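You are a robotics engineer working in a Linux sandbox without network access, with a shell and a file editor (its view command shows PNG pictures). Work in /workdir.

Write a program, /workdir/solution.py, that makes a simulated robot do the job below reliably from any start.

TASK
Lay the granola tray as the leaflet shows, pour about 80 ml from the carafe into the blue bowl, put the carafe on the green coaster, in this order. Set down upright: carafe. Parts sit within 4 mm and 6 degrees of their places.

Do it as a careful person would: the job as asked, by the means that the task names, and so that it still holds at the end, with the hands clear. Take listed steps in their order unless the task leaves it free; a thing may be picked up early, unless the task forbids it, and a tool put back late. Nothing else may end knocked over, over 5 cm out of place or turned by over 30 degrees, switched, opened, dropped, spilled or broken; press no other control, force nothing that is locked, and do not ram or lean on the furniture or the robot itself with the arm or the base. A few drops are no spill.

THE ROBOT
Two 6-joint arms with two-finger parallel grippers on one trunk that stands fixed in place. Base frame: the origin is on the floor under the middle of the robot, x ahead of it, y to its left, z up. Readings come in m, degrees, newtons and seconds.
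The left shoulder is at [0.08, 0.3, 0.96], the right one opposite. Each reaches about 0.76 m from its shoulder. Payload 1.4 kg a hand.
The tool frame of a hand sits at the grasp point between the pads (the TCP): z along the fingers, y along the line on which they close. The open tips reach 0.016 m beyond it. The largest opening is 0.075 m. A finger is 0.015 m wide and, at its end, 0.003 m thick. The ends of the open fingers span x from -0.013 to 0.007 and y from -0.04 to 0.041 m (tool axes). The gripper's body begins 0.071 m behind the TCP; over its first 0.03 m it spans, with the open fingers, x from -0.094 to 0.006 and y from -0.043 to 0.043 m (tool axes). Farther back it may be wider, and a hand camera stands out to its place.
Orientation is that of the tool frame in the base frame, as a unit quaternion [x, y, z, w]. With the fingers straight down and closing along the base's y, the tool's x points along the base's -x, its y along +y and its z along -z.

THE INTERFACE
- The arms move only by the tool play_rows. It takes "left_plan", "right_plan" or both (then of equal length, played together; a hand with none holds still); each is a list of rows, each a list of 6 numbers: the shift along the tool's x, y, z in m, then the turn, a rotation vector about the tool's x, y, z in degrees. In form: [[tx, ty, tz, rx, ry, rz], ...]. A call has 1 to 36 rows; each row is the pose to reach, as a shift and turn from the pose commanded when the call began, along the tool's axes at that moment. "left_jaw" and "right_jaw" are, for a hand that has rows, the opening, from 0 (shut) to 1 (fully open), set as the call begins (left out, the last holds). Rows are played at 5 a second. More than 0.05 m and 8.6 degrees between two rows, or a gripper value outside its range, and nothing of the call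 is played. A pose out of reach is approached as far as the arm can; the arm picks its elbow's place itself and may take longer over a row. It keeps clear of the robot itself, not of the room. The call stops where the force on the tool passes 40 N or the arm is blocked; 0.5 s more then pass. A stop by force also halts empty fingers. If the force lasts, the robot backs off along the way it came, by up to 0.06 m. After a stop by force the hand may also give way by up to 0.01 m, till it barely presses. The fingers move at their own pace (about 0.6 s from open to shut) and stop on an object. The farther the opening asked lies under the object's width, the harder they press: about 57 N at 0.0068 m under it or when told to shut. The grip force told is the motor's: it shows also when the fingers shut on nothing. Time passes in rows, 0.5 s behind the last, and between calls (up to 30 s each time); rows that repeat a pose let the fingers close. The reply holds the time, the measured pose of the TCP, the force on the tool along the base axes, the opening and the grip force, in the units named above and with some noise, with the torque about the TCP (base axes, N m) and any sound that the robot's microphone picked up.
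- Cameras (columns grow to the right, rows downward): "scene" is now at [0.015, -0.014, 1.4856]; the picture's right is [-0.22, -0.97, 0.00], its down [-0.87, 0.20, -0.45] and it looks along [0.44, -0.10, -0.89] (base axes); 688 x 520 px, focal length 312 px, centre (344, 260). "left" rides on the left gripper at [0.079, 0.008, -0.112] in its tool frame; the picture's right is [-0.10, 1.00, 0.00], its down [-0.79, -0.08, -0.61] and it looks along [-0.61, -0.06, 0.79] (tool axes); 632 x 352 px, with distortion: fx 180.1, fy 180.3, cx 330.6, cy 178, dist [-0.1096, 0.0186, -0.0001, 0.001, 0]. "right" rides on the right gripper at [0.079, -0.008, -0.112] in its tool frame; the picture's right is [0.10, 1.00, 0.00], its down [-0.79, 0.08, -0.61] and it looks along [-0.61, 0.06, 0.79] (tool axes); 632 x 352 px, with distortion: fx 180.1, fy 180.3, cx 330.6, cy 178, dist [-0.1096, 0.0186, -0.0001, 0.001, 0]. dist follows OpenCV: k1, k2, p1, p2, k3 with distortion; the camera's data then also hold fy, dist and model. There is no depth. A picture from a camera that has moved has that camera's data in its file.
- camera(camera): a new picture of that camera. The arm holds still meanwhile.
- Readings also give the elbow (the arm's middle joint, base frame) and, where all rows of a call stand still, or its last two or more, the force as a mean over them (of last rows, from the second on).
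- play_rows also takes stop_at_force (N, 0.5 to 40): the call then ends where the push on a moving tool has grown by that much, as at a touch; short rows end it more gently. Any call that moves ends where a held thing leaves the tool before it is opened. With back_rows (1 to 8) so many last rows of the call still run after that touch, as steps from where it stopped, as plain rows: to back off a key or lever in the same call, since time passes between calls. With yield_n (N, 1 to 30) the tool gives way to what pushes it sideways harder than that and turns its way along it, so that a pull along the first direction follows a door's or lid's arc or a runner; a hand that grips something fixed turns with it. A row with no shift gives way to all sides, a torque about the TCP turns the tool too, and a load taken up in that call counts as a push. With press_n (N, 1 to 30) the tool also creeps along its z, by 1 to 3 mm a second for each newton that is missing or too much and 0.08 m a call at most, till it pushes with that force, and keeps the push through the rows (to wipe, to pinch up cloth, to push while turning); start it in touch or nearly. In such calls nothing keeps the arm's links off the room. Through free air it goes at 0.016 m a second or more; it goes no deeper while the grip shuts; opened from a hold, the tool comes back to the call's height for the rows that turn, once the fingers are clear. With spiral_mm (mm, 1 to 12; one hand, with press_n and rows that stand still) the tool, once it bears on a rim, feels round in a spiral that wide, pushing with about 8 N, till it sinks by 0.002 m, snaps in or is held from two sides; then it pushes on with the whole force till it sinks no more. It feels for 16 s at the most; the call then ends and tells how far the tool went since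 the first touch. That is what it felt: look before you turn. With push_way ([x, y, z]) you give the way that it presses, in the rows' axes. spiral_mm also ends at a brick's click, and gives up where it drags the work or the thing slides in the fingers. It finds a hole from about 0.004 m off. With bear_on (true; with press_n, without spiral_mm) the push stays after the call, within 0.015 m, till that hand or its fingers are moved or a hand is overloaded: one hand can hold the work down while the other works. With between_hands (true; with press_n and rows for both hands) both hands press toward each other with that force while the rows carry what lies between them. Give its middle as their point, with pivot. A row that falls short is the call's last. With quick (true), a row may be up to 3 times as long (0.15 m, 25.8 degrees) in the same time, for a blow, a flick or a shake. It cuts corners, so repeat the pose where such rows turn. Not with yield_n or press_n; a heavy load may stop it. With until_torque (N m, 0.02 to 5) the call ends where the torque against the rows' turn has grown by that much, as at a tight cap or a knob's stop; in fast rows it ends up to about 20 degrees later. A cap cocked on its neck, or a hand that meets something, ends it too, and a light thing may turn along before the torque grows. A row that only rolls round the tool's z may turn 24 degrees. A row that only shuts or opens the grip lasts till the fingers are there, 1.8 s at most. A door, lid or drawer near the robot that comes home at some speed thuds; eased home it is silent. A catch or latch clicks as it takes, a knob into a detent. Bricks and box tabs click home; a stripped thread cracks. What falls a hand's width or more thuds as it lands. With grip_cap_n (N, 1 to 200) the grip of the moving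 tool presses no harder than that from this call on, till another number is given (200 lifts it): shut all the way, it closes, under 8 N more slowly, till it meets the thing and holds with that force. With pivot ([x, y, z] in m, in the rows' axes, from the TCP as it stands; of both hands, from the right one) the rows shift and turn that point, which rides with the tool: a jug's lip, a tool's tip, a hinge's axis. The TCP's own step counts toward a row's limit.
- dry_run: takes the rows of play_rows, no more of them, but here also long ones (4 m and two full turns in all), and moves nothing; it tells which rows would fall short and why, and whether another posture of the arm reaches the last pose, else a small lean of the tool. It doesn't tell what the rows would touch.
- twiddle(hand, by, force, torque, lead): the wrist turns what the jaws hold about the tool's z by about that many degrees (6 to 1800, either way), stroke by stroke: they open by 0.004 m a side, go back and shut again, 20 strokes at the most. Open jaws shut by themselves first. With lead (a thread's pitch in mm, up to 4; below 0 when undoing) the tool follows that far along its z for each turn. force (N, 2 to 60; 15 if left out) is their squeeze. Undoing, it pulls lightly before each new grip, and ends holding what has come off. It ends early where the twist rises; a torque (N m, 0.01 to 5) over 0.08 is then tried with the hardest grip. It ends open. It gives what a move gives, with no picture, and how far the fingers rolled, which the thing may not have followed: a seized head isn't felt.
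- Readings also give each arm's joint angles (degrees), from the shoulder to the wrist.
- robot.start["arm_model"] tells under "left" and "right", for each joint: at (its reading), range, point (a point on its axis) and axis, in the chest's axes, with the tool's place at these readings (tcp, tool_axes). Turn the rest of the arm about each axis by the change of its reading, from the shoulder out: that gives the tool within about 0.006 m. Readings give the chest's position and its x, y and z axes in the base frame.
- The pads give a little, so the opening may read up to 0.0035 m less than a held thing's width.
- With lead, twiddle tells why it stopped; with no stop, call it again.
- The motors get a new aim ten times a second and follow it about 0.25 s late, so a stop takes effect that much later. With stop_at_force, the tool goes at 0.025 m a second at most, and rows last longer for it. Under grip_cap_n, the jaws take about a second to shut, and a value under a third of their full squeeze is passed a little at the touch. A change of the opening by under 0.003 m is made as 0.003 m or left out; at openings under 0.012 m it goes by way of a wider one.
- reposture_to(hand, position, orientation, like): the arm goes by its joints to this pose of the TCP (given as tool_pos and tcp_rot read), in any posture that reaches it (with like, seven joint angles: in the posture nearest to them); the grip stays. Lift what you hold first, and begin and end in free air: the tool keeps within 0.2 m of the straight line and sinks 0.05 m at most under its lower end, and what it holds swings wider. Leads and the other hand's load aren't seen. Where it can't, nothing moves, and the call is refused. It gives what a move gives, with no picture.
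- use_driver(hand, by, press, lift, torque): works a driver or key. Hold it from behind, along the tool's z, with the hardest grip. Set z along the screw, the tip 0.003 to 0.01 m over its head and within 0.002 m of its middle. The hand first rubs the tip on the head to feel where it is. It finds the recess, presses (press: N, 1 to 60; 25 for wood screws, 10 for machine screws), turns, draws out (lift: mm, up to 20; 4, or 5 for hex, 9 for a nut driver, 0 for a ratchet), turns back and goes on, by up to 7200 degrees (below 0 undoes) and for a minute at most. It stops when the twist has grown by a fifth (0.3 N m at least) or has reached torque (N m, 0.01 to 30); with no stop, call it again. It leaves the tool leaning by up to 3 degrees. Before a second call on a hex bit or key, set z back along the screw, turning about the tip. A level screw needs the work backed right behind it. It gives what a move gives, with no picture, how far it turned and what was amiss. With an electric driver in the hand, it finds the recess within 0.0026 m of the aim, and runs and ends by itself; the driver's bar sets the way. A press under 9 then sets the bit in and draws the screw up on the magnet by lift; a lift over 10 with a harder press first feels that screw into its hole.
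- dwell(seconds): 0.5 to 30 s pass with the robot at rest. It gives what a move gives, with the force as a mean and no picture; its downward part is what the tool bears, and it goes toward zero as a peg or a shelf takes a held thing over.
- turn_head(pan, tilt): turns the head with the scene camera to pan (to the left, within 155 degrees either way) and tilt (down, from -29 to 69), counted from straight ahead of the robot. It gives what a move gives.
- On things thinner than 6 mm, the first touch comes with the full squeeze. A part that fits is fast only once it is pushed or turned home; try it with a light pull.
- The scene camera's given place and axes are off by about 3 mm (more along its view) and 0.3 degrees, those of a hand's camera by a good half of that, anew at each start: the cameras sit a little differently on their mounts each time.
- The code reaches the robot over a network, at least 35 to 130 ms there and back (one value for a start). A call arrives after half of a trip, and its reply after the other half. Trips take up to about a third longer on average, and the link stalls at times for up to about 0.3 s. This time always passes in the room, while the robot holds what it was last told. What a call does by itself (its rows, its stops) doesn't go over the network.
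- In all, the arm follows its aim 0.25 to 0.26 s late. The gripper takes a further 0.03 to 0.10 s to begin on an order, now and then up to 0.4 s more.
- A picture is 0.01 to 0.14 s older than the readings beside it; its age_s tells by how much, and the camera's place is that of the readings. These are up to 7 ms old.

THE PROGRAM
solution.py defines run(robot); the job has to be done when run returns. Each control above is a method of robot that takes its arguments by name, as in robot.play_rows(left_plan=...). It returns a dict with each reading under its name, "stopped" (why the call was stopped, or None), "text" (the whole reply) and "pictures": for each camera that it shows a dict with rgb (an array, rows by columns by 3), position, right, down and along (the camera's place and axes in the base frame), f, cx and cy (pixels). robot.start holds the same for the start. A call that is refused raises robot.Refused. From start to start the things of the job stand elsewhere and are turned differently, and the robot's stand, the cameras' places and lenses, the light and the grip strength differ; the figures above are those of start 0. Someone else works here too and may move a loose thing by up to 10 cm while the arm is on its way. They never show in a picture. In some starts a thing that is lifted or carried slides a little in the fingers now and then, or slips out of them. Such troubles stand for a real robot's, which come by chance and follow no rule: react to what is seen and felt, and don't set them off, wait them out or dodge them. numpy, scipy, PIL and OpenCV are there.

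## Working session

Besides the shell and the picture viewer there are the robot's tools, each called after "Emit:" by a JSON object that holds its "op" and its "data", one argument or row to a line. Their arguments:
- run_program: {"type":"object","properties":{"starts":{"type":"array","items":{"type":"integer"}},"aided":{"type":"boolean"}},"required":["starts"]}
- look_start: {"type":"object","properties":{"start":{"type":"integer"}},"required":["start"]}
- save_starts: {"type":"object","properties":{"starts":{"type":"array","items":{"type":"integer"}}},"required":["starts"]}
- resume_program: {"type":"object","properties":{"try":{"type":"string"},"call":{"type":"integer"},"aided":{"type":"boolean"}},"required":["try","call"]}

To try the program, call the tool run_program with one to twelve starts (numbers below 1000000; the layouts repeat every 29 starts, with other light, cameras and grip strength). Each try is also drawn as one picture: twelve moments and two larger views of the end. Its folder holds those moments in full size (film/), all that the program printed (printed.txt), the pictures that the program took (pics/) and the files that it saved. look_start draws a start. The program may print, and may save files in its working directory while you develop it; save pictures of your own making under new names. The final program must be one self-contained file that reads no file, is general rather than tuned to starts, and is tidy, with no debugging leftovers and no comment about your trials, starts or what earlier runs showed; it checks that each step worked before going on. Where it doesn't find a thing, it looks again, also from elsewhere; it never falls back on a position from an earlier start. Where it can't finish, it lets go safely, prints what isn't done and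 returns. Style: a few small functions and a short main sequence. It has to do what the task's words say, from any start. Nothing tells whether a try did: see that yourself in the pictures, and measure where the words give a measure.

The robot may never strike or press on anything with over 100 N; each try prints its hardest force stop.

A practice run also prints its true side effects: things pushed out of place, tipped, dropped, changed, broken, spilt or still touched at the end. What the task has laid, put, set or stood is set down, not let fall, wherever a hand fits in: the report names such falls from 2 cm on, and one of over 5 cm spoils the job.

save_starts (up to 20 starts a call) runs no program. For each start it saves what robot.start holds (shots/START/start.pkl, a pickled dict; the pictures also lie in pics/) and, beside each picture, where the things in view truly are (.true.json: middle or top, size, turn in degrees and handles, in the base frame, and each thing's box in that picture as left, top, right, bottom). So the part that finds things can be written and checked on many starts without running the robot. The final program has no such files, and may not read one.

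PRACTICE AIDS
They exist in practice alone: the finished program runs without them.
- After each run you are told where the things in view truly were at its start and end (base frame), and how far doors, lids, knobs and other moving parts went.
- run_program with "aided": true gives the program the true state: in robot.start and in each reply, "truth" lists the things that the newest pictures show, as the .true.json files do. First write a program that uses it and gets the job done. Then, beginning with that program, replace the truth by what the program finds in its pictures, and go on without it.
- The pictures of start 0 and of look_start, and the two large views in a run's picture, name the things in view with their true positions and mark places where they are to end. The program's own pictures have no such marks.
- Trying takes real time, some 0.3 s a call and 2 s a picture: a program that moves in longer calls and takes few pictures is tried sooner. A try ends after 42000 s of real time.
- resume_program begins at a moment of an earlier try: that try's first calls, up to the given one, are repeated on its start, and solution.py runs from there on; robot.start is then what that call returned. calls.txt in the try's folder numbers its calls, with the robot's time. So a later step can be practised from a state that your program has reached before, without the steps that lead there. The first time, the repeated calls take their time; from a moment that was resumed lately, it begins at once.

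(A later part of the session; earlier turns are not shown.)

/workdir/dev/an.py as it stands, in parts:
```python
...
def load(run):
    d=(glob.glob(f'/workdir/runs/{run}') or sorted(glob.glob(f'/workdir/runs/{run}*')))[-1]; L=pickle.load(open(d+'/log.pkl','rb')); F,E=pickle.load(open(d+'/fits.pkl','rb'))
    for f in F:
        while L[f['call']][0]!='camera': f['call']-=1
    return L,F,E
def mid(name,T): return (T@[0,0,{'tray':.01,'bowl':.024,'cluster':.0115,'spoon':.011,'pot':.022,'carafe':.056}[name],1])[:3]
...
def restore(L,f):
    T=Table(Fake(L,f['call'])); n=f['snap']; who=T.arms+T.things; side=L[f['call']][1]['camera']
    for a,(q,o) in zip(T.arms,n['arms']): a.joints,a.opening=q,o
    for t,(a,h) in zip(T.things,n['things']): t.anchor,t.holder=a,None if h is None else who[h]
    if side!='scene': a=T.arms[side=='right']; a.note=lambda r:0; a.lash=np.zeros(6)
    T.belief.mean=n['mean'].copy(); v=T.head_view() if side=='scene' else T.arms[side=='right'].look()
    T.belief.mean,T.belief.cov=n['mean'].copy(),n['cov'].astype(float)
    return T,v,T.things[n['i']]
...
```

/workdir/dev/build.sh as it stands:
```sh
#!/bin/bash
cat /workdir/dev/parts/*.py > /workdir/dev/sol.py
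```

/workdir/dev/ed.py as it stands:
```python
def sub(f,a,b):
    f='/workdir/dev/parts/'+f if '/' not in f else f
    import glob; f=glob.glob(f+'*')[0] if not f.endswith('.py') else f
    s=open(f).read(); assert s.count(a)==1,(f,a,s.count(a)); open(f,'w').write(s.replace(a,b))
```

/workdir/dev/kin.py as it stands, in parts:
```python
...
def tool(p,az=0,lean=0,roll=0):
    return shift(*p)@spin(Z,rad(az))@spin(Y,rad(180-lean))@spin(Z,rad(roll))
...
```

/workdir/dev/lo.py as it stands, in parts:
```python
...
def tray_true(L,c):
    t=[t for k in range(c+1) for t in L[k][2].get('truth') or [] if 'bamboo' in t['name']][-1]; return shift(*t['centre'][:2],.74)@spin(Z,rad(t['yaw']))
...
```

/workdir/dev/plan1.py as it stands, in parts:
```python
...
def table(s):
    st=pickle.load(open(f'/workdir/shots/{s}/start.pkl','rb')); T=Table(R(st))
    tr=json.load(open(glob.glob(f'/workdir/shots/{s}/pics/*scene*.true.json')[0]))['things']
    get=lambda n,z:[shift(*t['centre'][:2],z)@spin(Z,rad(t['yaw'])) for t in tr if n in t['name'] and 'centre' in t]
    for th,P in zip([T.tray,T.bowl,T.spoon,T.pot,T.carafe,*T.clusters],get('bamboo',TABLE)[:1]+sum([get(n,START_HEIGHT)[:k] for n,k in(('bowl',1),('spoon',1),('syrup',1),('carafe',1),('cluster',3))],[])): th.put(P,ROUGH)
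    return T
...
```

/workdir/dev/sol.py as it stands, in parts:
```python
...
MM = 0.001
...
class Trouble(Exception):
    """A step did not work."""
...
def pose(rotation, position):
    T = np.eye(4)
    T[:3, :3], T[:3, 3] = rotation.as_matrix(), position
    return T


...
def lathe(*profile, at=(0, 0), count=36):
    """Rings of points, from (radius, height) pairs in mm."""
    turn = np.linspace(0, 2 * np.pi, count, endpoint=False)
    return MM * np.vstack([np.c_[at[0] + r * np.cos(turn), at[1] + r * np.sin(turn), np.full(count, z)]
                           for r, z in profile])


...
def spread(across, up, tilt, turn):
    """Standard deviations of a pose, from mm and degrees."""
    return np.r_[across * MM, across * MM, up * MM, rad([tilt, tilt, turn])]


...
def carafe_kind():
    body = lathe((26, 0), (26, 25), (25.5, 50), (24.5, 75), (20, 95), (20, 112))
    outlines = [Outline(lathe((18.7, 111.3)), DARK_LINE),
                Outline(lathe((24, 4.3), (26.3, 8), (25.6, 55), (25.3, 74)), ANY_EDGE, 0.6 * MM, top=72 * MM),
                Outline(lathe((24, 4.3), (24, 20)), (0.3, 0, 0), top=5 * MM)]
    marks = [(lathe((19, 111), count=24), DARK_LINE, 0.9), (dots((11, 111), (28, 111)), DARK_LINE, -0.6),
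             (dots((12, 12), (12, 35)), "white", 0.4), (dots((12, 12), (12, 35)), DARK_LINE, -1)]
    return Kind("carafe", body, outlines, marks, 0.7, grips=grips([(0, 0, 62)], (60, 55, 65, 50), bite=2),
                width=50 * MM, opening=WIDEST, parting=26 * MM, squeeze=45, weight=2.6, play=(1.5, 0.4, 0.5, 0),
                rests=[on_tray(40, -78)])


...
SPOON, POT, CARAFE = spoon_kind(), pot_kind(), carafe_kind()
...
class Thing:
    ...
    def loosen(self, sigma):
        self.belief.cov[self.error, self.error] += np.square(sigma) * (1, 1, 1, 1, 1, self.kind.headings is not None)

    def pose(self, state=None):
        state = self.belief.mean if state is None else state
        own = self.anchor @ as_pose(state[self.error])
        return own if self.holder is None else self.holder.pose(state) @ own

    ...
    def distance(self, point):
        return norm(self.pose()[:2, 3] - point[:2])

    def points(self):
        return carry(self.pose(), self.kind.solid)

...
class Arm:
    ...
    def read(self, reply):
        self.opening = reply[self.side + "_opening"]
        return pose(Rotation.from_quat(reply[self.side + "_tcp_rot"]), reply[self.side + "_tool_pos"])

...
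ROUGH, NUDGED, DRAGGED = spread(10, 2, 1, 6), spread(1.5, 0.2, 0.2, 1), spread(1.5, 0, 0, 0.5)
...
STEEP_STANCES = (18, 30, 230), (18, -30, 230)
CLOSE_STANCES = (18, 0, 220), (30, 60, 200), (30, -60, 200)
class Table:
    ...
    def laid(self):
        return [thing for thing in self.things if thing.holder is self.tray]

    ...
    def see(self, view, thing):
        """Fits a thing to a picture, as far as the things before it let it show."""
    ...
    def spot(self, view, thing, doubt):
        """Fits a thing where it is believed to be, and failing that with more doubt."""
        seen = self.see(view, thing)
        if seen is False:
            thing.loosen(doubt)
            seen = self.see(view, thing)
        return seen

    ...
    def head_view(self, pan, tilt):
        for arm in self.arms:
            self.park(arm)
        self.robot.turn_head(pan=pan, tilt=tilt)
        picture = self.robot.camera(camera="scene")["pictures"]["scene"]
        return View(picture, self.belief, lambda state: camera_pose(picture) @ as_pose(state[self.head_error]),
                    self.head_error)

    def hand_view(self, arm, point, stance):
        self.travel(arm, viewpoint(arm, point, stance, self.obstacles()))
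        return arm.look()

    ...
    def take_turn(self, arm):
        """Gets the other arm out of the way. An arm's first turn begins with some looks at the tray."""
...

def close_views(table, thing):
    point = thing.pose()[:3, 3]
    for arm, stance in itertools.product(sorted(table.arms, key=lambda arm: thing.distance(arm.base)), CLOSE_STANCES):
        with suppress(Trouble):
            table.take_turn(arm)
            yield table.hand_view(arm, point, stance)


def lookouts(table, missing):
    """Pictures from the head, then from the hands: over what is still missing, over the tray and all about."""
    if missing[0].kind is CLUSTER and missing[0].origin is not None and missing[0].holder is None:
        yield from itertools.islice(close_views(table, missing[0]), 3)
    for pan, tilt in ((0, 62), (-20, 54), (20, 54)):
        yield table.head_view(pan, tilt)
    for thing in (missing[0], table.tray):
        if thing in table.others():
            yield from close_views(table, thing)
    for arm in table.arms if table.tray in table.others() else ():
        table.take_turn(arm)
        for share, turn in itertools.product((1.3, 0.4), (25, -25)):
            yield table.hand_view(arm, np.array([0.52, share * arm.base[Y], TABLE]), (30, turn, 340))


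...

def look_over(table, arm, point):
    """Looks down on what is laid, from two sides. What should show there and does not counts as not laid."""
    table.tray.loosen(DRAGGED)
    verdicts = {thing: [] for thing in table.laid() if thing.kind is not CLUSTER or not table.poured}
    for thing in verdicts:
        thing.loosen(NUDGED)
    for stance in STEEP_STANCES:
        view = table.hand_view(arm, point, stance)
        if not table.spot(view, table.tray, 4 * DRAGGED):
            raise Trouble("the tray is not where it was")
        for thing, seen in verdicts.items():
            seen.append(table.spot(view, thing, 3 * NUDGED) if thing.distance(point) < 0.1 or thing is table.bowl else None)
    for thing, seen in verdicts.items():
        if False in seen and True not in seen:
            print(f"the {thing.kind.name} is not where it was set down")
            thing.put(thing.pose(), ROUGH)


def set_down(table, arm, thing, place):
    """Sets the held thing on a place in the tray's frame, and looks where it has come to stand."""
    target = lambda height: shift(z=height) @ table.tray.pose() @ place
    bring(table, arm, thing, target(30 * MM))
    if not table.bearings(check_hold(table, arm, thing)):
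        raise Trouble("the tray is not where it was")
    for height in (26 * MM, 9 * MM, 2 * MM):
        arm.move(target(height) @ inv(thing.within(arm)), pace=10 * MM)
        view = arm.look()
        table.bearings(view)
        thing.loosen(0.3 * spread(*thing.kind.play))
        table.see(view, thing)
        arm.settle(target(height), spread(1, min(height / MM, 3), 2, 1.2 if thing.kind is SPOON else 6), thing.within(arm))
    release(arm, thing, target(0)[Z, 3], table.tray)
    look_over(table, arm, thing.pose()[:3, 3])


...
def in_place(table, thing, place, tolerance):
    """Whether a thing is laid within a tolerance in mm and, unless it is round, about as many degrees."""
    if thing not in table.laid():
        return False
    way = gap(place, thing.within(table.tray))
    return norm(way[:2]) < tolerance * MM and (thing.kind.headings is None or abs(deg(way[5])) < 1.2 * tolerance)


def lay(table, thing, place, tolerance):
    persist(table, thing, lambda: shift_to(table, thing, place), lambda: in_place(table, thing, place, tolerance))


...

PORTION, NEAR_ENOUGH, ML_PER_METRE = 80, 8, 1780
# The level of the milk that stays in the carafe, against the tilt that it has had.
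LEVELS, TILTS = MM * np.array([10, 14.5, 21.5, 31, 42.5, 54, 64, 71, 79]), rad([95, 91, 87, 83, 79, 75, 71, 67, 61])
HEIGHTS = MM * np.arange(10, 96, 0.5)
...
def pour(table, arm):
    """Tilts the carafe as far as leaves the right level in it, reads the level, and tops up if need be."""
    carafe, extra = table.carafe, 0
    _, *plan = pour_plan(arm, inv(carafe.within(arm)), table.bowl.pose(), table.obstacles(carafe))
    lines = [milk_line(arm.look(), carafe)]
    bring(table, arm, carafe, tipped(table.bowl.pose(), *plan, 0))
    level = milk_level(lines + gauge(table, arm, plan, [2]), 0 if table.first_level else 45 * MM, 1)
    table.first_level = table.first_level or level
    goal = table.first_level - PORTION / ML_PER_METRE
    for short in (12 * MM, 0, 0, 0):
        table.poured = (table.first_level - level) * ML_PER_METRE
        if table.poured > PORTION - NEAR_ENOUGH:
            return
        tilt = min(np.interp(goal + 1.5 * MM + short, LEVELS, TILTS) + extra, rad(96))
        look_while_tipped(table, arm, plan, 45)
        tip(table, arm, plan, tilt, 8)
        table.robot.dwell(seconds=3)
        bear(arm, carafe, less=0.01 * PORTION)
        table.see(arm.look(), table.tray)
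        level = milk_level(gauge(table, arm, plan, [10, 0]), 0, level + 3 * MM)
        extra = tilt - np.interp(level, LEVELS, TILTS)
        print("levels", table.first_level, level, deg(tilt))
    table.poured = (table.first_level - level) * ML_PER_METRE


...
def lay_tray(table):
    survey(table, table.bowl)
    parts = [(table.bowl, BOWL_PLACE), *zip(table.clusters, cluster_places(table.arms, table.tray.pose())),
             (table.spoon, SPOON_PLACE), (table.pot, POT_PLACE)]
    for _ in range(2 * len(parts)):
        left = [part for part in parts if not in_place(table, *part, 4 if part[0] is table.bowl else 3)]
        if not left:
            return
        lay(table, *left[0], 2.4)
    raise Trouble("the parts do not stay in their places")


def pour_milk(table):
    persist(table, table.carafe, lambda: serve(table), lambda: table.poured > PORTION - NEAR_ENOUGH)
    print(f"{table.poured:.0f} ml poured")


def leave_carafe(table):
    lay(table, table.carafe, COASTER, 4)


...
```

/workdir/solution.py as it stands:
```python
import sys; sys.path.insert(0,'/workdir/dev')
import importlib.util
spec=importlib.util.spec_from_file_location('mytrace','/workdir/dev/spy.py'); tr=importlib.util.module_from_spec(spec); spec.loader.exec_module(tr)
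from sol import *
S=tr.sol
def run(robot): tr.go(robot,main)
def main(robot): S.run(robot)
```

```bash
cd /workdir/dev; python lo2.py 029; python lo2.py 027 028; cat lo.py; cat ca1.py; python ca1.py 029
```

```text
just laid 44 [-0.15 -0.7   0.5  -0.19 -0.42] [0.61 0.66 0.04 0.6  0.45] [0.83 1.7  2.6 ]
earlier 48 [ 0.03 -0.5   0.52 -0.21 -0.4 ] [0.61 0.62 0.07 0.64 0.47] [0.9  1.38 2.19]
[[1.   0.05 0.53 0.1 ]
 [0.05 1.   0.04 0.48]
 [0.53 0.04 1.   0.19]
 [0.1  0.48 0.19 1.  ]]
('029_start21', 376, 7, array([ 2.5, -0.8,  0.5]), array([ 1.8, -0.9,  1. ]))
('029_start30', 173, 8, array([ 1.5, -1.7,  0.5]), array([ 1. , -0.6,  0.8]))
('029_start21', 413, 7, array([ 2.1, -0.5,  0.4]), array([ 1.5, -0.2,  0.5]))
('029_start28', 230, 6, array([ 2. , -0. ,  0.5]), array([ 2.1, -1.2,  1. ]))
('029_start32', 343, 7, array([ 1.6, -0.9,  0.5]), array([ 0.4, -0.2,  1. ]))
('029_start21', 253, 7, array([1.7, 0.5, 0.5]), array([0.5, 0.4, 1. ]))
('029_start19', 126, 7, array([-1.7, -0.3,  0.5]), array([-0.9,  0.2,  1. ]))
('029_start29', 98, 6, array([1.6, 0.5, 0.5]), array([0.6, 0.5, 0.7]))
just laid 45 [ 0.12 -0.04  0.49 -0.27  0.3 ] [0.64 0.64 0.03 0.59 0.62] [0.72 1.43 2.27]
earlier 39 [-0.02  0.05  0.54 -0.44  0.42] [0.8  0.66 0.07 0.47 0.55] [0.86 1.43 2.51]
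[[ 1.   -0.09  0.45 -0.07]
 [-0.09  1.   -0.1   0.57]
 [ 0.45 -0.1   1.    0.05]
 [-0.07  0.57  0.05  1.  ]]
('027_start22', 271, 7, array([-2.5, -0. ,  0.5]), array([-0.9,  0.4,  0.9]))
('027_start21', 218, 8, array([-1.1, -2. ,  0.5]), array([-0.3, -0.1,  0.8]))
('027_start23', 485, 6, array([ 1.6, -1.5,  0.5]), array([ 0.4, -0.8,  0.5]))
('027_start23', 280, 7, array([-0.1, -1.7,  0.5]), array([ 0.4, -1.2,  0.8]))
('028_start21', 96, 6, array([1.5, 0.4, 0.4]), array([1.3, 0.2, 0.3]))
('027_start22', 515, 6, array([0.7, 1.4, 0.6]), array([-0.4,  1.3,  1. ]))
('028_start16', 150, 7, array([-0.7, -1.3,  0.4]), array([ 0.3, -0.4,  0.4]))
('028_start21', 209, 7, array([1.4, 0.5, 0.5]), array([ 0.8, -0.4,  0.4]))
"""belief errors (tray frame, mm) after each look_over, and how the truth lies"""
from an import *
from score import PL
def tray_true(L,c):
    t=[t for k in range(c+1) for t in L[k][2].get('truth') or [] if 'bamboo' in t['name']][-1]; return shift(*t['centre'][:2],.74)@spin(Z,rad(t['yaw']))
def errs(L,T,c):
    out=[]; T0=tray_true(L,c); tr=L[c][2]['truth']
    for th in T.laid():
        n=th.kind.name; b=mid(n,th.within(T.tray)); ts=[(inv(T0)@[*t['centre'],1])[:3] for t in tr if TN[n] in t['name'] and 'centre' in t]
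        if ts:
            t=min(ts,key=lambda t:norm(t-b))
            if norm(t-b)<.012: out.append((n,(b-t)*1e3))
    return out
def replay(L,F,c):
    """redo a look_over from its first snapshot"""
    fs=[f for f in F if f['call']>c]; calls=sorted({f['call'] for f in fs})[:2]; T=None
    for k in calls:
        f=[f for f in fs if f['call']==k][0]; side=L[k][1]['camera']
        if side=='scene': break
        if T is None: T,v,_=restore(L,f)
        else:
            a=T.arms[side=='right']; T.robot.r=L[k][2]; q=f['snap']['arms'][side=='right'][0]; a.note(forward(a.base,q)); v=a.look()
        T.spot(v,T.tray,4*DRAGGED)
        for th in T.laid():
            if th.kind.name in [g['name'] for g in fs if g['call']==k]: T.spot(v,th,3*NUDGED)
        last=k
    return T,last,v
if __name__=='__main__':
  A={}
  for run in sys.argv[1:]:
    for d in sorted(glob.glob(f'/workdir/runs/{run}*')):
        L,F,E=load(d.split('/')[-1]+'/'); out=[]
        for c,n,r in [e for e in E if e[1]=='look_over'][:9]:
            T,k,v=replay(L,F,c); e=errs(L,T,k); eye=(inv(T.tray.pose())@v.pose())[:2,3]
            out.append('%d%s '%(k,r[0][0])+' '.join('%s%+.1f%+.1f'%(n[0],*x[:2]) for n,x in e if n in('bowl','cluster')))
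            for n,x in e: A.setdefault(n,[]).append(x)
        print(d.split('/')[-1],' | '.join(out))
  for n,x in A.items(): print(n,len(x),np.mean(x,0),np.std(x,0))
"""carafe: belief errors (ahead, side, up) at the stages, tray-registered; and after look_over"""
from an import *
from lo import tray_true
np.set_printoptions(precision=0)
for run in sys.argv[1:]:
  for d in sorted(glob.glob(f'/workdir/runs/{run}*')):
    L,F,E=load(d.split('/')[-1]+'/')
    for c,n,r in E:
        if n!='release' or r[1]!='carafe': continue
        s=r[0]=='right'; p=[k for k,m,x in E if m=='pick' and k<c][-1]; fs=list({f['call']:f for f in F if f['call']>p and f['name']=='carafe'}.values()); held=[f for f in fs if f['call']<=c]; after=[f for f in fs if f['call']>c][:2]
        last=held[-1]; k=last['call']; G=tray_true(L,k)@inv(last['tray']); tool=G@last['tools'][s]; y=tool[:3,1]*(1,1,0); y/=norm(y); A=np.array([np.cross(y,(0,0,1)),y,(0,0,1)])*1e3; A[0]*=np.sign(A[0]@tool[:3,2])
        tr=lambda k:[t for t in L[k][2]['truth'] if t['name']=='carafe'][0]['centre']
        carried=[(A@(mid('carafe',tool@inv(f['tools'][s])@f['pose'])-tr(k)))[0] for f in (held[3],held[4],held[-4],held[-1])]
        e=A@(mid('carafe',G@last['pose'])-tr(k)); f=after[-1]; T0=tray_true(L,f['call']); e2=A@(mid('carafe',T0@inv(f['tray'])@f['pose'])-tr(f['call'])); miss=A@(tr(f['call'])-(T0@COASTER)[:3,3])
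        tf=[f for f in F if f['call']==k and f['name']=='tray'][-1]
        print(d[-11:],r[0][0],'l%.0f'%deg(np.arccos(-tool[2,2])),'ahead by stage',np.array(carried),'last',e,'tray %d/%d'%(tf['debug']['good'].sum(),len(tf['debug']['good'])) if tf['debug'] else '-','| miss',miss[:2],'look',e2[:2])
029_start16 r l59 ahead by stage [-1. -0. -1. -1.] last [-1.  1. -0.] tray 167/251 | miss [3. 1.] look [-0.  1.]
029_start19 r l60 ahead by stage [-1. -1. -3. -4.] last [-4. -1.  0.] tray 138/228 | miss [4. 1.] look [-1.  0.]
029_start21 r l61 ahead by stage [-2. -1. -2. -1.] last [-1.  0. -0.] tray 110/177 | miss [-126.  -56.] look [-1. -0.]
029_start21 r l60 ahead by stage [-1. -1. -4. -2.] last [-2. -1. -4.] tray 97/130 | miss [2. 1.] look [-1. -0.]
029_start28 r l62 ahead by stage [-2. -3. -2. -1.] last [-1.  0. -4.] tray 98/122 | miss [ 2. -1.] look [-1.  1.]
029_start29 r l58 ahead by stage [-3. -3. -7. -5.] last [-5. -0. -2.] tray 104/132 | miss [ 5. -1.] look [-1. -0.]
029_start30 r l61 ahead by stage [-1. -0. -1. -1.] last [-1. -1.  4.] tray 94/131 | miss [ 3. -1.] look [ 1. -0.]
029_start31 r l58 ahead by stage [-1. -5. -2. -2.] last [-2. -0. -4.] tray 106/130 | miss [3. 0.] look [-0.  1.]
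029_start32 r l66 ahead by stage [1. 1. 1. 2.] last [2. 1. 0.] tray 77/133 | miss [-1. -0.] look [1. 2.]
029_start32 l l61 ahead by stage [-2. -2. -2. -1.] last [-1. -0. -4.] tray 121/209 | miss [ 2. -1.] look [ 1. -0.]
```

```bash
cd /workdir/dev; python - <<'EOF'
import re
s=open('an.py').read().replace("v=T.head_view() if side","T.park=lambda a:0; v=T.head_view(0,0) if side"); open('an.py','w').write(s)
EOF
cat > ca2.py <<'EOF'
from an import *
from lo import tray_true
import sol
np.set_printoptions(precision=1)
cases=[]
for run in sys.argv[1:]:
  for d in sorted(glob.glob(f'/workdir/runs/{run}*')):
    L,F,E=load(d.split('/')[-1]+'/')
    for c,n,r in E:
        if n!='release' or r[1]!='carafe': continue
        s=r[0]=='right'; p=[k for k,m,x in E if m=='pick' and k<c][-1]; fs=list({f['call']:f for f in F if f['call']>p and f['name']=='carafe'}.values()); held=[f for f in fs if f['call']<=c]
        last=held[-1]; k=last['call']; G=tray_true(L,k)@inv(last['tray']); tool=G@last['tools'][s]; y=tool[:3,1]*(1,1,0); y/=norm(y); A=np.array([np.cross(y,(0,0,1)),y,(0,0,1)])*1e3; A[0]*=np.sign(A[0]@tool[:3,2])
        cases.append((L,last,G,A,[t for t in L[k][2]['truth'] if t['name']=='carafe'][0]['centre']))
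base=[o.points.copy() for o in CARAFE.outlines]
def trial(scales,dz=0):
    for o,b,sc in zip(CARAFE.outlines,base,scales): o.points=b*(sc,sc,1)
    CARAFE.outlines[0].points[:,2]+=dz*MM
    out=[]
    for L,f,G,A,tr in cases:
        T,v,th=restore(L,f); th.loosen(spread(5,.3,.3,0)); T.see(v,th); out.append(A@(mid('carafe',G@th.pose())-tr))
    out=np.array(out); print(scales,dz,out.mean(0),out.std(0),out[:,0])
trial((1,1,1)); trial((1.03,1,1)); trial((1,1.03,1)); trial((1,1,1.03)); trial((1,1,1),1)
EOF
python ca2.py 029 027; python an.py 029_start29/ full 455:carafe 452:carafe
```

```text
(1, 1, 1) 0 [-1.8 -0.2 -1. ] [2.4 1.  2.4] [-0.9 -4.5 -0.5 -1.5 -0.8 -5.  -2.2 -1.5  1.4  0.   0.9 -7.2]
(1.03, 1, 1) 0 [-1.8 -0.2 -1. ] [2.4 1.  2.4] [-0.9 -4.3 -0.5 -1.6 -0.9 -5.  -2.4 -1.5  1.4  0.   0.7 -7.1]
(1, 1.03, 1) 0 [-0.7 -0.2 -1.2] [2.2 1.  2.4] [ 0.5 -3.5  0.7 -0.7 -0.3 -4.2 -0.5 -0.8  2.6  0.9  1.9 -4.6]
(1, 1, 1.03) 0 [-1.7 -0.2 -1. ] [2.4 1.  2.4] [-1.9 -3.7 -0.9 -1.  -0.4 -4.6 -2.4 -0.8  1.3  0.5  0.6 -7.2]
(1, 1, 1) 1 [-1.7 -0.2 -1. ] [2.5 1.  2.4] [-0.6 -4.3 -0.5 -1.6 -0.9 -5.  -1.9 -1.5  1.3 -0.   1.7 -7.2]
```

View /workdir/dev/a.png

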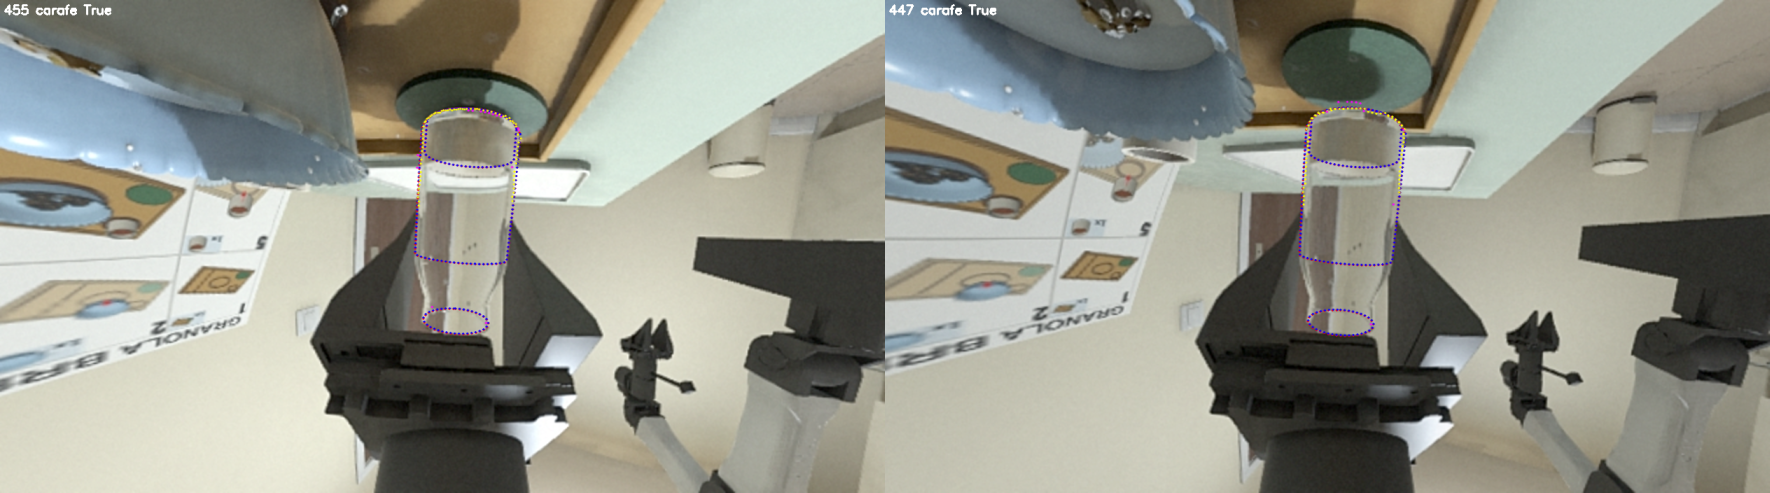

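```bash
cd /workdir/dev; cat > e3.py <<'EOF'
from ed import sub
sub('20','lathe((24, 4.3), (26.3, 8), (25.6, 55), (25.3, 74))','lathe((24.6, 4.3), (27, 8), (26.3, 55), (26, 74))')
sub('20','play=(1.5, 0.4, 0.5, 0)','play=(1.1, 0.4, 0.5, 0)')
sub('80','rad([95, 91, 87, 83, 79, 75, 71, 67, 61])','rad([96, 92, 88, 84, 79.3, 75, 71, 67, 61])')
sub('80','goal + 1.5 * MM + short','goal + short')
sub('80','(12 * MM, 0, 0, 0)','(13 * MM, 0, 0, 0)')
sub('80','80, 8, 1780','80, 7, 1780')
sub('90','COASTER, 4)','COASTER, 3.3)')
sub('60','''def close_views(table, thing):
    point = thing.pose()[:3, 3]
    for arm, stance in itertools.product(sorted(table.arms, key=lambda arm: thing.distance(arm.base)), CLOSE_STANCES):
        with suppress(Trouble):
            table.take_turn(arm)
            yield table.hand_view(arm, point, stance)
''','''def hand_views(table, thing, stances, first=None):
    """Pictures of a thing from those stances that the hands can take, by the given or else the nearer hand first."""
    point, arms = thing.pose()[:3, 3], sorted(table.arms, key=lambda arm: (arm is not first, thing.distance(arm.base)))
    for arm, stance in itertools.product(arms, stances):
        with suppress(Trouble):
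            table.take_turn(arm)
            yield table.hand_view(arm, point, stance)
''')
sub('60','close_views(table, missing[0])','hand_views(table, missing[0], CLOSE_STANCES)')
sub('60','close_views(table, thing)','hand_views(table, thing, CLOSE_STANCES)')
sub('70','''def look_over(table, arm, point):
    """Looks down on what is laid, from two sides. What should show there and does not counts as not laid."""
''','''def look_over(table, arm, middle, looks=2):
    """Looks down on what is laid round a thing. What should show there and does not counts as not laid."""
''')
sub('70','''    for stance in STEEP_STANCES:
        view = table.hand_view(arm, point, stance)
''','''    for view in itertools.islice(hand_views(table, middle, STEEP_STANCES, arm), looks):
''')
sub('70','''            seen.append(table.spot(view, thing, 3 * NUDGED) if thing.distance(point) < 0.1 or thing is table.bowl else None)
''','''            if thing is table.bowl or thing.distance(middle.pose()[:3, 3]) < 0.05 * looks:
                seen.append(table.spot(view, thing, 3 * NUDGED))
''')
sub('70','look_over(table, arm, thing.pose()[:3, 3])','look_over(table, arm, thing)')
s=open('parts/90_main.py').read()
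a=s.index('    for _ in range(2 * len(parts))'); b=s.index('def pour_milk')
s=s[:a]+'''    astray = lambda: [part for part in parts if not in_place(table, *part, 4 if part[0] is table.bowl else 3)]
    for _ in range(3 * len(parts)):
        if not astray():
            look_over(table, None, table.bowl, looks=4)
            if not astray():
                return
        lay(table, *astray()[0], 2.4)
    raise Trouble("the parts do not stay in their places")


'''+s[b:]
open('parts/90_main.py','w').write(s)
EOF
python e3.py; ./build.sh; python -c "import sol"; grep -n "look_over" *.py | grep -v sol.py | cut -c1-120
```

```text
bp.py:6:    L,F,E=load(d.split('/')[-1]+'/'); last=None; out=[]; ev=[(c,n,r) for c,n,r in E if n in('pick','set_down','r
bp2.py:8:    L,F,E=load(d.split('/')[-1]+'/'); ev=[e for e in E if e[1] in('pick','set_down','release','look_over','surv
bp3.py:6:    L,F,E=load(d.split('/')[-1]+'/'); ev=[e for e in E if e[1] in('pick','set_down','release','look_over','surv
ca1.py:1:"""carafe: belief errors (ahead, side, up) at the stages, tray-registered; and after look_over"""
cl3.py:7:    L,F,E=load(d.split('/')[-1]+'/'); ev=[e for e in E if e[1] in('pick','set_down','release','look_over') or e
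cl4.py:7:    L,F,E=load(d.split('/')[-1]+'/'); ev=[e for e in E if e[1] in('pick','set_down','release','look_over') or e
cl4.py:9:        if (a[1],b[1],c[1],e[1])!=('pick','set_down','release','look_over') or a[2][1]!='cluster': continue
e3.py:25:sub('70','''def look_over(table, arm, point):
e3.py:27:''','''def look_over(table, arm, middle, looks=2):
e3.py:38:sub('70','look_over(table, arm, thing.pose()[:3, 3])','look_over(table, arm, thing)')
e3.py:44:            look_over(table, None, table.bowl, looks=4)
lo.py:1:"""belief errors (tray frame, mm) after each look_over, and how the truth lies"""
lo.py:15:    """redo a look_over from its first snapshot"""
lo.py:33:        for c,n,r in [e for e in E if e[1]=='look_over'][:9]:
lo2.py:1:"""cluster errors after look_over: along the line of sight, across; by place"""
lo2.py:7:    for c,n,r in [e for e in E if e[1]=='look_over' and e[0]<pour]:
lo3.py:1:"""look_over replayed with a looser prior for the thing just set down"""
lo3.py:19:    for c,n,r in [e for e in E if e[1]=='look_over']:
moved.py:7:        ev=[e for e in E if e[0]<i and e[1] in('pick','set_down','release','survey','pour','let_go','look_ove
reg.py:1:"""registration: errors of bowl, pot and spoon at look_overs, along the base's axes, per run and arm"""
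reg.py:7:    for c,n,r in [e for e in E if e[1]=='look_over']:
rf.py:16:        ev=[e for e in E if e[0]<f['call'] and e[1] in('pick','set_down','look_over','survey')][-1][1]
spy.py:46:    for n in ('mark','survey','pick','set_down','release','lay','pour','serve','look_over','let_go'): log(n)
tb.py:1:"""tb.py RUN name: belief against truth (tray frame, mm off the place) at each look_over"""
tb.py:8:    if n=='look_over':
```

```bash
cd /workdir/dev; cat > e4.py <<'EOF'
from ed import sub
sub('70','middle, looks=2):','middle, looks=2, radius=0.1):')
sub('70','< 0.05 * looks:','< radius:')
sub('90','looks=4)','looks=4, radius=0.2)')
EOF
python e4.py; ./build.sh; python -c "import sol"; cp full.txt ../solution.py
```

```text
(no output)
```

Emit:
{"op": "run_program", "data": {
  "starts": [33,34,35,36,37,38,39,40,41,42],
  "aided": true
}}

```text
start 33: the program ran to its end; ended at 608 s after 364 calls; force stops 0; side effects: none; picture: runs/030_start33/film.png
truly, at the start (base frame, m): blue bowl middle [0.566, 0.174, 0.768], turned -87.0 degrees; breakfast spoon middle [0.461, -0.534, 0.754], turned 1.0 degrees; syrup pot middle [0.388, -0.421, 0.766], turned -89.0 degrees; large granola cluster middle [0.425, 0.282, 0.755], turned -87.0 degrees; large granola cluster middle [0.409, 0.211, 0.755], turned -37.0 degrees; large granola cluster middle [0.433, 0.143, 0.755], turned 13.0 degrees; bamboo granola tray middle [0.458, -0.113, 0.75], turned -81.0 degrees; carafe middle [0.533, -0.402, 0.8], turned -89.0 degrees; green coaster top [0.378, -0.024, 0.752], turned 99.0 degrees; breakfast parts tray middle [0.504, 0.216, 0.745], turned -87.0 degrees; breakfast fittings tray middle [0.459, -0.459, 0.745], turned -89.0 degrees; breakfast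 leaflet middle [0.776, -0.175, 0.873], turned -94.0 degrees
truly, at the end (base frame, m): blue bowl middle [0.468, -0.103, 0.772], turned -104.0 degrees; breakfast spoon middle [0.475, -0.218, 0.758], turned 9.0 degrees; syrup pot middle [0.508, 0.006, 0.77], turned 60.0 degrees; large granola cluster middle [0.463, -0.125, 0.763], turned -126.0 degrees; large granola cluster middle [0.487, -0.102, 0.763], turned -97.0 degrees; large granola cluster middle [0.457, -0.09, 0.763], turned 73.0 degrees; bamboo granola tray middle [0.458, -0.113, 0.75], turned -81.0 degrees; carafe middle [0.378, -0.024, 0.808], turned -30.0 degrees; green coaster top [0.378, -0.024, 0.752], turned 99.0 degrees; breakfast fittings tray middle [0.459, -0.459, 0.745], turned -89.0 degrees
serve 0.4206331329944402 right
levels 0.08 0.046 77.22247191011238
levels 0.08 0.034 81.57342452369322
82 ml poured

start 34: the program ran to its end; ended at 822 s after 507 calls; force stops 0; side effects: none; picture: runs/030_start34/film.png
truly, at the start (base frame, m): blue bowl middle [0.561, 0.203, 0.768], turned -86.0 degrees; breakfast spoon middle [0.471, -0.589, 0.754], turned 3.0 degrees; syrup pot middle [0.395, -0.478, 0.766], turned -87.0 degrees; large granola cluster middle [0.419, 0.309, 0.755], turned -86.0 degrees; large granola cluster middle [0.404, 0.238, 0.755], turned -36.0 degrees; large granola cluster middle [0.428, 0.17, 0.755], turned 14.0 degrees; bamboo granola tray middle [0.535, -0.087, 0.75], turned -93.0 degrees; carafe middle [0.539, -0.455, 0.8], turned -87.0 degrees; green coaster top [0.475, 0.016, 0.752], turned 87.0 degrees; breakfast parts tray middle [0.498, 0.244, 0.745], turned -86.0 degrees; breakfast fittings tray middle [0.467, -0.514, 0.745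], turned -87.0 degrees
truly, at the end (base frame, m): blue bowl middle [0.547, -0.08, 0.772], turned -79.0 degrees; breakfast spoon middle [0.53, -0.195, 0.758], turned -3.0 degrees; syrup pot middle [0.608, 0.017, 0.77], turned 40.0 degrees; large granola cluster middle [0.537, -0.065, 0.763], turned -140.0 degrees; large granola cluster middle [0.565, -0.081, 0.763], turned -32.0 degrees; large granola cluster middle [0.537, -0.099, 0.763], turned 61.0 degrees; bamboo granola tray middle [0.535, -0.087, 0.75], turned -93.0 degrees; carafe middle [0.475, 0.015, 0.808], turned 29.0 degrees; green coaster top [0.475, 0.016, 0.752], turned 87.0 degrees; breakfast fittings tray middle [0.467, -0.514, 0.745], turned -87.0 degrees
the bowl is not where it was; looking again
serve 0.8943706790690631 right
levels 0.0725 0.0425 80.09443087445042
levels 0.0725 0.029 86.24446044275321
77 ml poured

start 35: the program ran to its end; ended at 812 s after 486 calls; force stops 0; side effects: none; picture: runs/030_start35/film.png
truly, at the start (base frame, m): blue bowl middle [0.565, 0.262, 0.768], turned -87.0 degrees; breakfast spoon middle [0.511, -0.468, 0.754], turned -2.0 degrees; syrup pot middle [0.445, -0.35, 0.766], turned -92.0 degrees; large granola cluster middle [0.424, 0.369, 0.755], turned -87.0 degrees; large granola cluster middle [0.409, 0.298, 0.755], turned -37.0 degrees; large granola cluster middle [0.432, 0.23, 0.755], turned 13.0 degrees; bamboo granola tray middle [0.479, -0.061, 0.75], turned 171.0 degrees; carafe middle [0.591, -0.34, 0.8], turned -92.0 degrees; green coaster top [0.587, -0.012, 0.752], turned -9.0 degrees; breakfast parts tray middle [0.503, 0.304, 0.745], turned -87.0 degrees; breakfast fittings tray middle [0.514, -0.393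, 0.745], turned -92.0 degrees
truly, at the end (base frame, m): blue bowl middle [0.48, -0.074, 0.772], turned -135.0 degrees; breakfast spoon middle [0.371, -0.046, 0.758], turned -97.0 degrees; syrup pot middle [0.575, -0.145, 0.77], turned -51.0 degrees; large granola cluster middle [0.465, -0.061, 0.763], turned 156.0 degrees; large granola cluster middle [0.478, -0.094, 0.763], turned -179.0 degrees; large granola cluster middle [0.5, -0.064, 0.763], turned 82.0 degrees; bamboo granola tray middle [0.479, -0.061, 0.75], turned 171.0 degrees; carafe middle [0.586, -0.011, 0.808], turned -141.0 degrees; green coaster top [0.587, -0.012, 0.752], turned -9.0 degrees
the bowl is not where it was; looking again
serve 0.39741792737909215 right
levels 0.084 0.053 75.72681973619932
levels 0.084 0.039 81.06038104543234
80 ml poured

start 36: the program ran to its end; ended at 694 s after 407 calls; force stops 0; side effects: none; picture: runs/030_start36/film.png
truly, at the start (base frame, m): blue bowl middle [0.455, 0.19, 0.768], turned -90.0 degrees; breakfast spoon middle [0.459, -0.385, 0.754], turned 172.0 degrees; syrup pot middle [0.513, -0.508, 0.766], turned 82.0 degrees; large granola cluster middle [0.32, 0.304, 0.755], turned -90.0 degrees; large granola cluster middle [0.301, 0.235, 0.755], turned -40.0 degrees; large granola cluster middle [0.321, 0.165, 0.755], turned 10.0 degrees; bamboo granola tray middle [0.386, -0.091, 0.75], turned -89.0 degrees; carafe middle [0.367, -0.504, 0.8], turned 82.0 degrees; green coaster top [0.319, 0.008, 0.752], turned 91.0 degrees; breakfast parts tray middle [0.395, 0.235, 0.745], turned -90.0 degrees; breakfast fittings tray middle [0.449, -0.46, 0.745], turned 82.0 degrees; breakfast leaflet middle [0.663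, -0.032, 0.873], turned -91.0 degrees
truly, at the end (base frame, m): blue bowl middle [0.399, -0.084, 0.772], turned -94.0 degrees; breakfast spoon middle [0.389, -0.199, 0.758], turned 1.0 degrees; syrup pot middle [0.453, 0.019, 0.77], turned 173.0 degrees; large granola cluster middle [0.389, -0.069, 0.763], turned 120.0 degrees; large granola cluster middle [0.389, -0.102, 0.763], turned -68.0 degrees; large granola cluster middle [0.416, -0.087, 0.763], turned -79.0 degrees; bamboo granola tray middle [0.386, -0.091, 0.75], turned -89.0 degrees; carafe middle [0.319, 0.007, 0.808], turned 143.0 degrees; green coaster top [0.319, 0.008, 0.752], turned 91.0 degrees; breakfast fittings tray middle [0.449, -0.46, 0.745], turned 82.0 degrees
serve 0.6740707646548345 right
levels 0.08 0.0475 77.22247191011238
levels 0.08 0.034 82.13429408891061
82 ml poured

start 37: the program ran to its end; ended at 825 s after 506 calls; force stops 0; side effects: none; picture: runs/030_start37/film.png
truly, at the start (base frame, m): blue bowl middle [0.554, 0.354, 0.768], turned -91.0 degrees; breakfast spoon middle [0.522, -0.255, 0.754], turned -172.0 degrees; syrup pot middle [0.606, -0.36, 0.766], turned 98.0 degrees; large granola cluster middle [0.42, 0.47, 0.755], turned -91.0 degrees; large granola cluster middle [0.4, 0.4, 0.755], turned -41.0 degrees; large granola cluster middle [0.419, 0.331, 0.755], turned 9.0 degrees; bamboo granola tray middle [0.474, 0.033, 0.75], turned -93.0 degrees; carafe middle [0.464, -0.394, 0.8], turned 98.0 degrees; green coaster top [0.415, 0.137, 0.752], turned 87.0 degrees; breakfast fittings tray middle [0.531, -0.329, 0.745], turned 98.0 degrees; breakfast parts tray middle [0.494, 0.4, 0.745], turned -91.0 degrees; breakfast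 leaflet middle [0.768, 0.09, 0.873], turned -87.0 degrees
truly, at the end (base frame, m): blue bowl middle [0.486, 0.038, 0.772], turned -143.0 degrees; breakfast spoon middle [0.469, -0.074, 0.758], turned -3.0 degrees; syrup pot middle [0.548, 0.136, 0.77], turned 154.0 degrees; large granola cluster middle [0.476, 0.057, 0.763], turned 134.0 degrees; large granola cluster middle [0.504, 0.036, 0.763], turned -123.0 degrees; large granola cluster middle [0.476, 0.023, 0.763], turned -161.0 degrees; bamboo granola tray middle [0.474, 0.033, 0.75], turned -93.0 degrees; carafe middle [0.414, 0.136, 0.808], turned -127.0 degrees; green coaster top [0.415, 0.137, 0.752], turned 87.0 degrees
the left arm was stopped: stopped in row 5 (left hand): the held thing left the tool; the commanded pose is now the measured one; looking again
the left arm was stopped: stopped in row 5 (left hand): the held thing left the tool; the commanded pose is now the measured one; looking again
the left arm was stopped: stopped in row 5 (left hand): the held thing left the tool; the commanded pose is now the measured one; looking again
the left arm was stopped: stopped in row 5 (left hand): the held thing left the tool; the commanded pose is now the measured one; looking again
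serve 1.9293775454305733 right
levels 0.0775 0.0465 78.15725451880802
levels 0.0775 0.0345 83.71690278456278
77 ml poured

start 38: the program ran to its end; ended at 765 s after 454 calls; force stops 0; side effects: none; picture: runs/030_start38/film.png
truly, at the start (base frame, m): blue bowl middle [0.455, 0.19, 0.768], turned -90.0 degrees; breakfast spoon middle [0.302, -0.492, 0.754], turned -90.0 degrees; syrup pot middle [0.417, -0.422, 0.766], turned 180.0 degrees; large granola cluster middle [0.32, 0.304, 0.755], turned -90.0 degrees; large granola cluster middle [0.301, 0.235, 0.755], turned -40.0 degrees; large granola cluster middle [0.321, 0.165, 0.755], turned 10.0 degrees; bamboo granola tray middle [0.403, -0.115, 0.75], turned -99.0 degrees; carafe middle [0.431, -0.567, 0.8], turned 180.0 degrees; green coaster top [0.355, -0.006, 0.752], turned 81.0 degrees; breakfast parts tray middle [0.395, 0.235, 0.745], turned -90.0 degrees; breakfast fittings tray middle [0.377, -0.492, 0.745], turned 180.0 degrees; breakfast leaflet middle [0.666, -0.046, 0.873], turned -89.0 degrees
truly, at the end (base frame, m): blue bowl middle [0.417, -0.109, 0.772], turned -86.0 degrees; breakfast spoon middle [0.386, -0.223, 0.758], turned -9.0 degrees; syrup pot middle [0.487, -0.018, 0.77], turned -59.0 degrees; large granola cluster middle [0.404, -0.124, 0.763], turned 118.0 degrees; large granola cluster middle [0.436, -0.114, 0.763], turned -131.0 degrees; large granola cluster middle [0.41, -0.092, 0.763], turned 35.0 degrees; bamboo granola tray middle [0.403, -0.115, 0.75], turned -99.0 degrees; carafe middle [0.355, -0.007, 0.808], turned -29.0 degrees; green coaster top [0.355, -0.006, 0.752], turned 81.0 degrees; breakfast fittings tray middle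 [0.377, -0.492, 0.745], turned 180.0 degrees
the left arm was stopped: stopped in row 10 (left hand): the held thing left the tool; the commanded pose is now the measured one; looking again
serve 0.491904031382592 right
levels 0.0745 0.0445 79.2789936492428
levels 0.0745 0.032 85.33474404134421
76 ml poured

start 39: the program ran to its end; ended at 846 s after 523 calls; force stops 0; side effects: none; picture: runs/030_start39/film.png
truly, at the start (base frame, m): blue bowl middle [0.502, 0.279, 0.768], turned -90.0 degrees; breakfast spoon middle [0.388, -0.433, 0.754], turned -81.0 degrees; syrup pot middle [0.49, -0.345, 0.766], turned -171.0 degrees; large granola cluster middle [0.366, 0.393, 0.755], turned -90.0 degrees; large granola cluster middle [0.347, 0.323, 0.755], turned -40.0 degrees; large granola cluster middle [0.368, 0.253, 0.755], turned 10.0 degrees; bamboo granola tray middle [0.487, -0.023, 0.75], turned -86.0 degrees; carafe middle [0.528, -0.486, 0.8], turned -171.0 degrees; green coaster top [0.415, 0.072, 0.752], turned 94.0 degrees; breakfast parts tray middle [0.442, 0.324, 0.745], turned -90.0 degrees; breakfast fittings tray middle [0.462, -0.421, 0.745], turned -171.0 degrees; breakfast leaflet middle [0.739, 0.029, 0.873], turned -92.0 degrees
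truly, at the end (base frame, m): blue bowl middle [0.499, -0.013, 0.772], turned -82.0 degrees; breakfast spoon middle [0.497, -0.13, 0.758], turned 4.0 degrees; syrup pot middle [0.547, 0.09, 0.77], turned -36.0 degrees; large granola cluster middle [0.491, -0.034, 0.763], turned -157.0 degrees; bamboo granola tray middle [0.487, -0.023, 0.75], turned -86.0 degrees; carafe middle [0.415, 0.073, 0.808], turned -26.0 degrees; breakfast fittings tray middle [0.462, -0.421, 0.745], turned -171.0 degrees
serve 0.4331305992284659 right
levels 0.081 0.058 76.84855886663411
levels 0.081 0.0345 85.38212017586713
83 ml poured

start 40: the program ran to its end; ended at 951 s after 578 calls; force stops 0; side effects: none; picture: runs/030_start40/film.png
truly, at the start (base frame, m): blue bowl middle [0.55, 0.213, 0.768], turned -88.0 degrees; breakfast spoon middle [0.597, -0.369, 0.754], turned 177.0 degrees; syrup pot middle [0.661, -0.487, 0.766], turned 87.0 degrees; large granola cluster middle [0.412, 0.324, 0.755], turned -88.0 degrees; large granola cluster middle [0.394, 0.254, 0.755], turned -38.0 degrees; large granola cluster middle [0.416, 0.185, 0.755], turned 12.0 degrees; bamboo granola tray middle [0.531, -0.102, 0.75], turned -87.0 degrees; carafe middle [0.516, -0.495, 0.8], turned 87.0 degrees; green coaster top [0.461, -0.006, 0.752], turned 93.0 degrees; breakfast parts tray middle [0.489, 0.257, 0.745], turned -88.0 degrees; breakfast fittings tray middle [0.593, -0.444, 0.745], turned 87.0 degrees
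truly, at the end (base frame, m): blue bowl middle [0.544, -0.094, 0.772], turned -74.0 degrees; breakfast spoon middle [0.539, -0.209, 0.758], turned 3.0 degrees; syrup pot middle [0.594, 0.009, 0.77], turned 160.0 degrees; large granola cluster middle [0.564, -0.093, 0.763], turned 127.0 degrees; large granola cluster middle [0.531, -0.079, 0.763], turned 50.0 degrees; large granola cluster middle [0.534, -0.112, 0.763], turned 79.0 degrees; bamboo granola tray middle [0.533, -0.101, 0.75], turned -87.0 degrees; carafe middle [0.462, -0.007, 0.808], turned -141.0 degrees; green coaster top [0.462, -0.005, 0.752], turned 93.0 degrees
serve 0.6702312562143288 right
levels 0.075 0.043500000000000004 79.09203712750367
levels 0.075 0.033 84.56334816033734
75 ml poured

start 41: the program ran to its end; ended at 672 s after 404 calls; force stops 0; side effects: none; picture: runs/030_start41/film.png
truly, at the start (base frame, m): blue bowl middle [0.511, 0.19, 0.768], turned -94.0 degrees; breakfast spoon middle [0.34, -0.461, 0.754], turned -104.0 degrees; syrup pot middle [0.469, -0.421, 0.766], turned 166.0 degrees; large granola cluster middle [0.383, 0.312, 0.755], turned -94.0 degrees; large granola cluster middle [0.359, 0.244, 0.755], turned -44.0 degrees; large granola cluster middle [0.375, 0.174, 0.755], turned 6.0 degrees; bamboo granola tray middle [0.42, -0.074, 0.75], turned -176.0 degrees; carafe middle [0.447, -0.566, 0.8], turned 166.0 degrees; green coaster top [0.516, -0.003, 0.752], turned 4.0 degrees; breakfast parts tray middle [0.454, 0.238, 0.745], turned -94.0 degrees; breakfast fittings tray middle [0.413, -0.479, 0.745], turned 166.0 degrees; breakfast leaflet middle [0.742, -0.073, 0.873], turned -85.0 degrees
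truly, at the end (base frame, m): blue bowl middle [0.428, -0.086, 0.772], turned -107.0 degrees; breakfast spoon middle [0.313, -0.084, 0.758], turned -86.0 degrees; syrup pot middle [0.532, -0.135, 0.77], turned -170.0 degrees; large granola cluster middle [0.443, -0.077, 0.763], turned -67.0 degrees; large granola cluster middle [0.409, -0.076, 0.763], turned 21.0 degrees; large granola cluster middle [0.429, -0.106, 0.763], turned 10.0 degrees; bamboo granola tray middle [0.42, -0.074, 0.75], turned -176.0 degrees; carafe middle [0.517, -0.003, 0.808], turned -140.0 degrees; green coaster top [0.516, -0.003, 0.752], turned 4.0 degrees; breakfast fittings tray middle [0.413, -0.479, 0.745], turned 166.0 degrees
serve 0.5099963668800254 right
levels 0.0765 0.043500000000000004 78.53116756228627
levels 0.0765 0.032 83.37777234978017
79 ml poured

start 42: the program ran to its end; ended at 660 s after 381 calls; force stops 0; side effects: none; picture: runs/030_start42/film.png
truly, at the start (base frame, m): blue bowl middle [0.556, 0.354, 0.768], turned -94.0 degrees; breakfast spoon middle [0.453, -0.221, 0.754], turned -177.0 degrees; syrup pot middle [0.528, -0.333, 0.766], turned 93.0 degrees; large granola cluster middle [0.43, 0.478, 0.755], turned -94.0 degrees; large granola cluster middle [0.406, 0.41, 0.755], turned -44.0 degrees; large granola cluster middle [0.42, 0.339, 0.755], turned 6.0 degrees; bamboo granola tray middle [0.475, 0.026, 0.75], turned -157.0 degrees; carafe middle [0.384, -0.355, 0.8], turned 93.0 degrees; green coaster top [0.541, 0.125, 0.752], turned 23.0 degrees; breakfast fittings tray middle [0.456, -0.296, 0.745], turned 93.0 degrees; breakfast parts tray middle [0.5, 0.403, 0.745], turned -94.0 degrees; breakfast leaflet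 middle [0.79, 0.115, 0.873], turned -87.0 degrees
truly, at the end (base frame, m): blue bowl middle [0.485, 0.015, 0.772], turned -138.0 degrees; breakfast spoon middle [0.376, -0.018, 0.758], turned -65.0 degrees; syrup pot middle [0.602, 0.006, 0.77], turned 176.0 degrees; large granola cluster middle [0.466, 0.02, 0.763], turned -121.0 degrees; large granola cluster middle [0.499, 0.034, 0.763], turned -18.0 degrees; bamboo granola tray middle [0.475, 0.026, 0.75], turned -157.0 degrees; carafe middle [0.539, 0.125, 0.808], turned 178.0 degrees; green coaster top [0.541, 0.125, 0.752], turned 23.0 degrees
serve 0.8593288324053303 right
levels 0.0765 0.041 78.53116756228627
levels 0.0765 0.0305 82.39081582804104
82 ml poured
```

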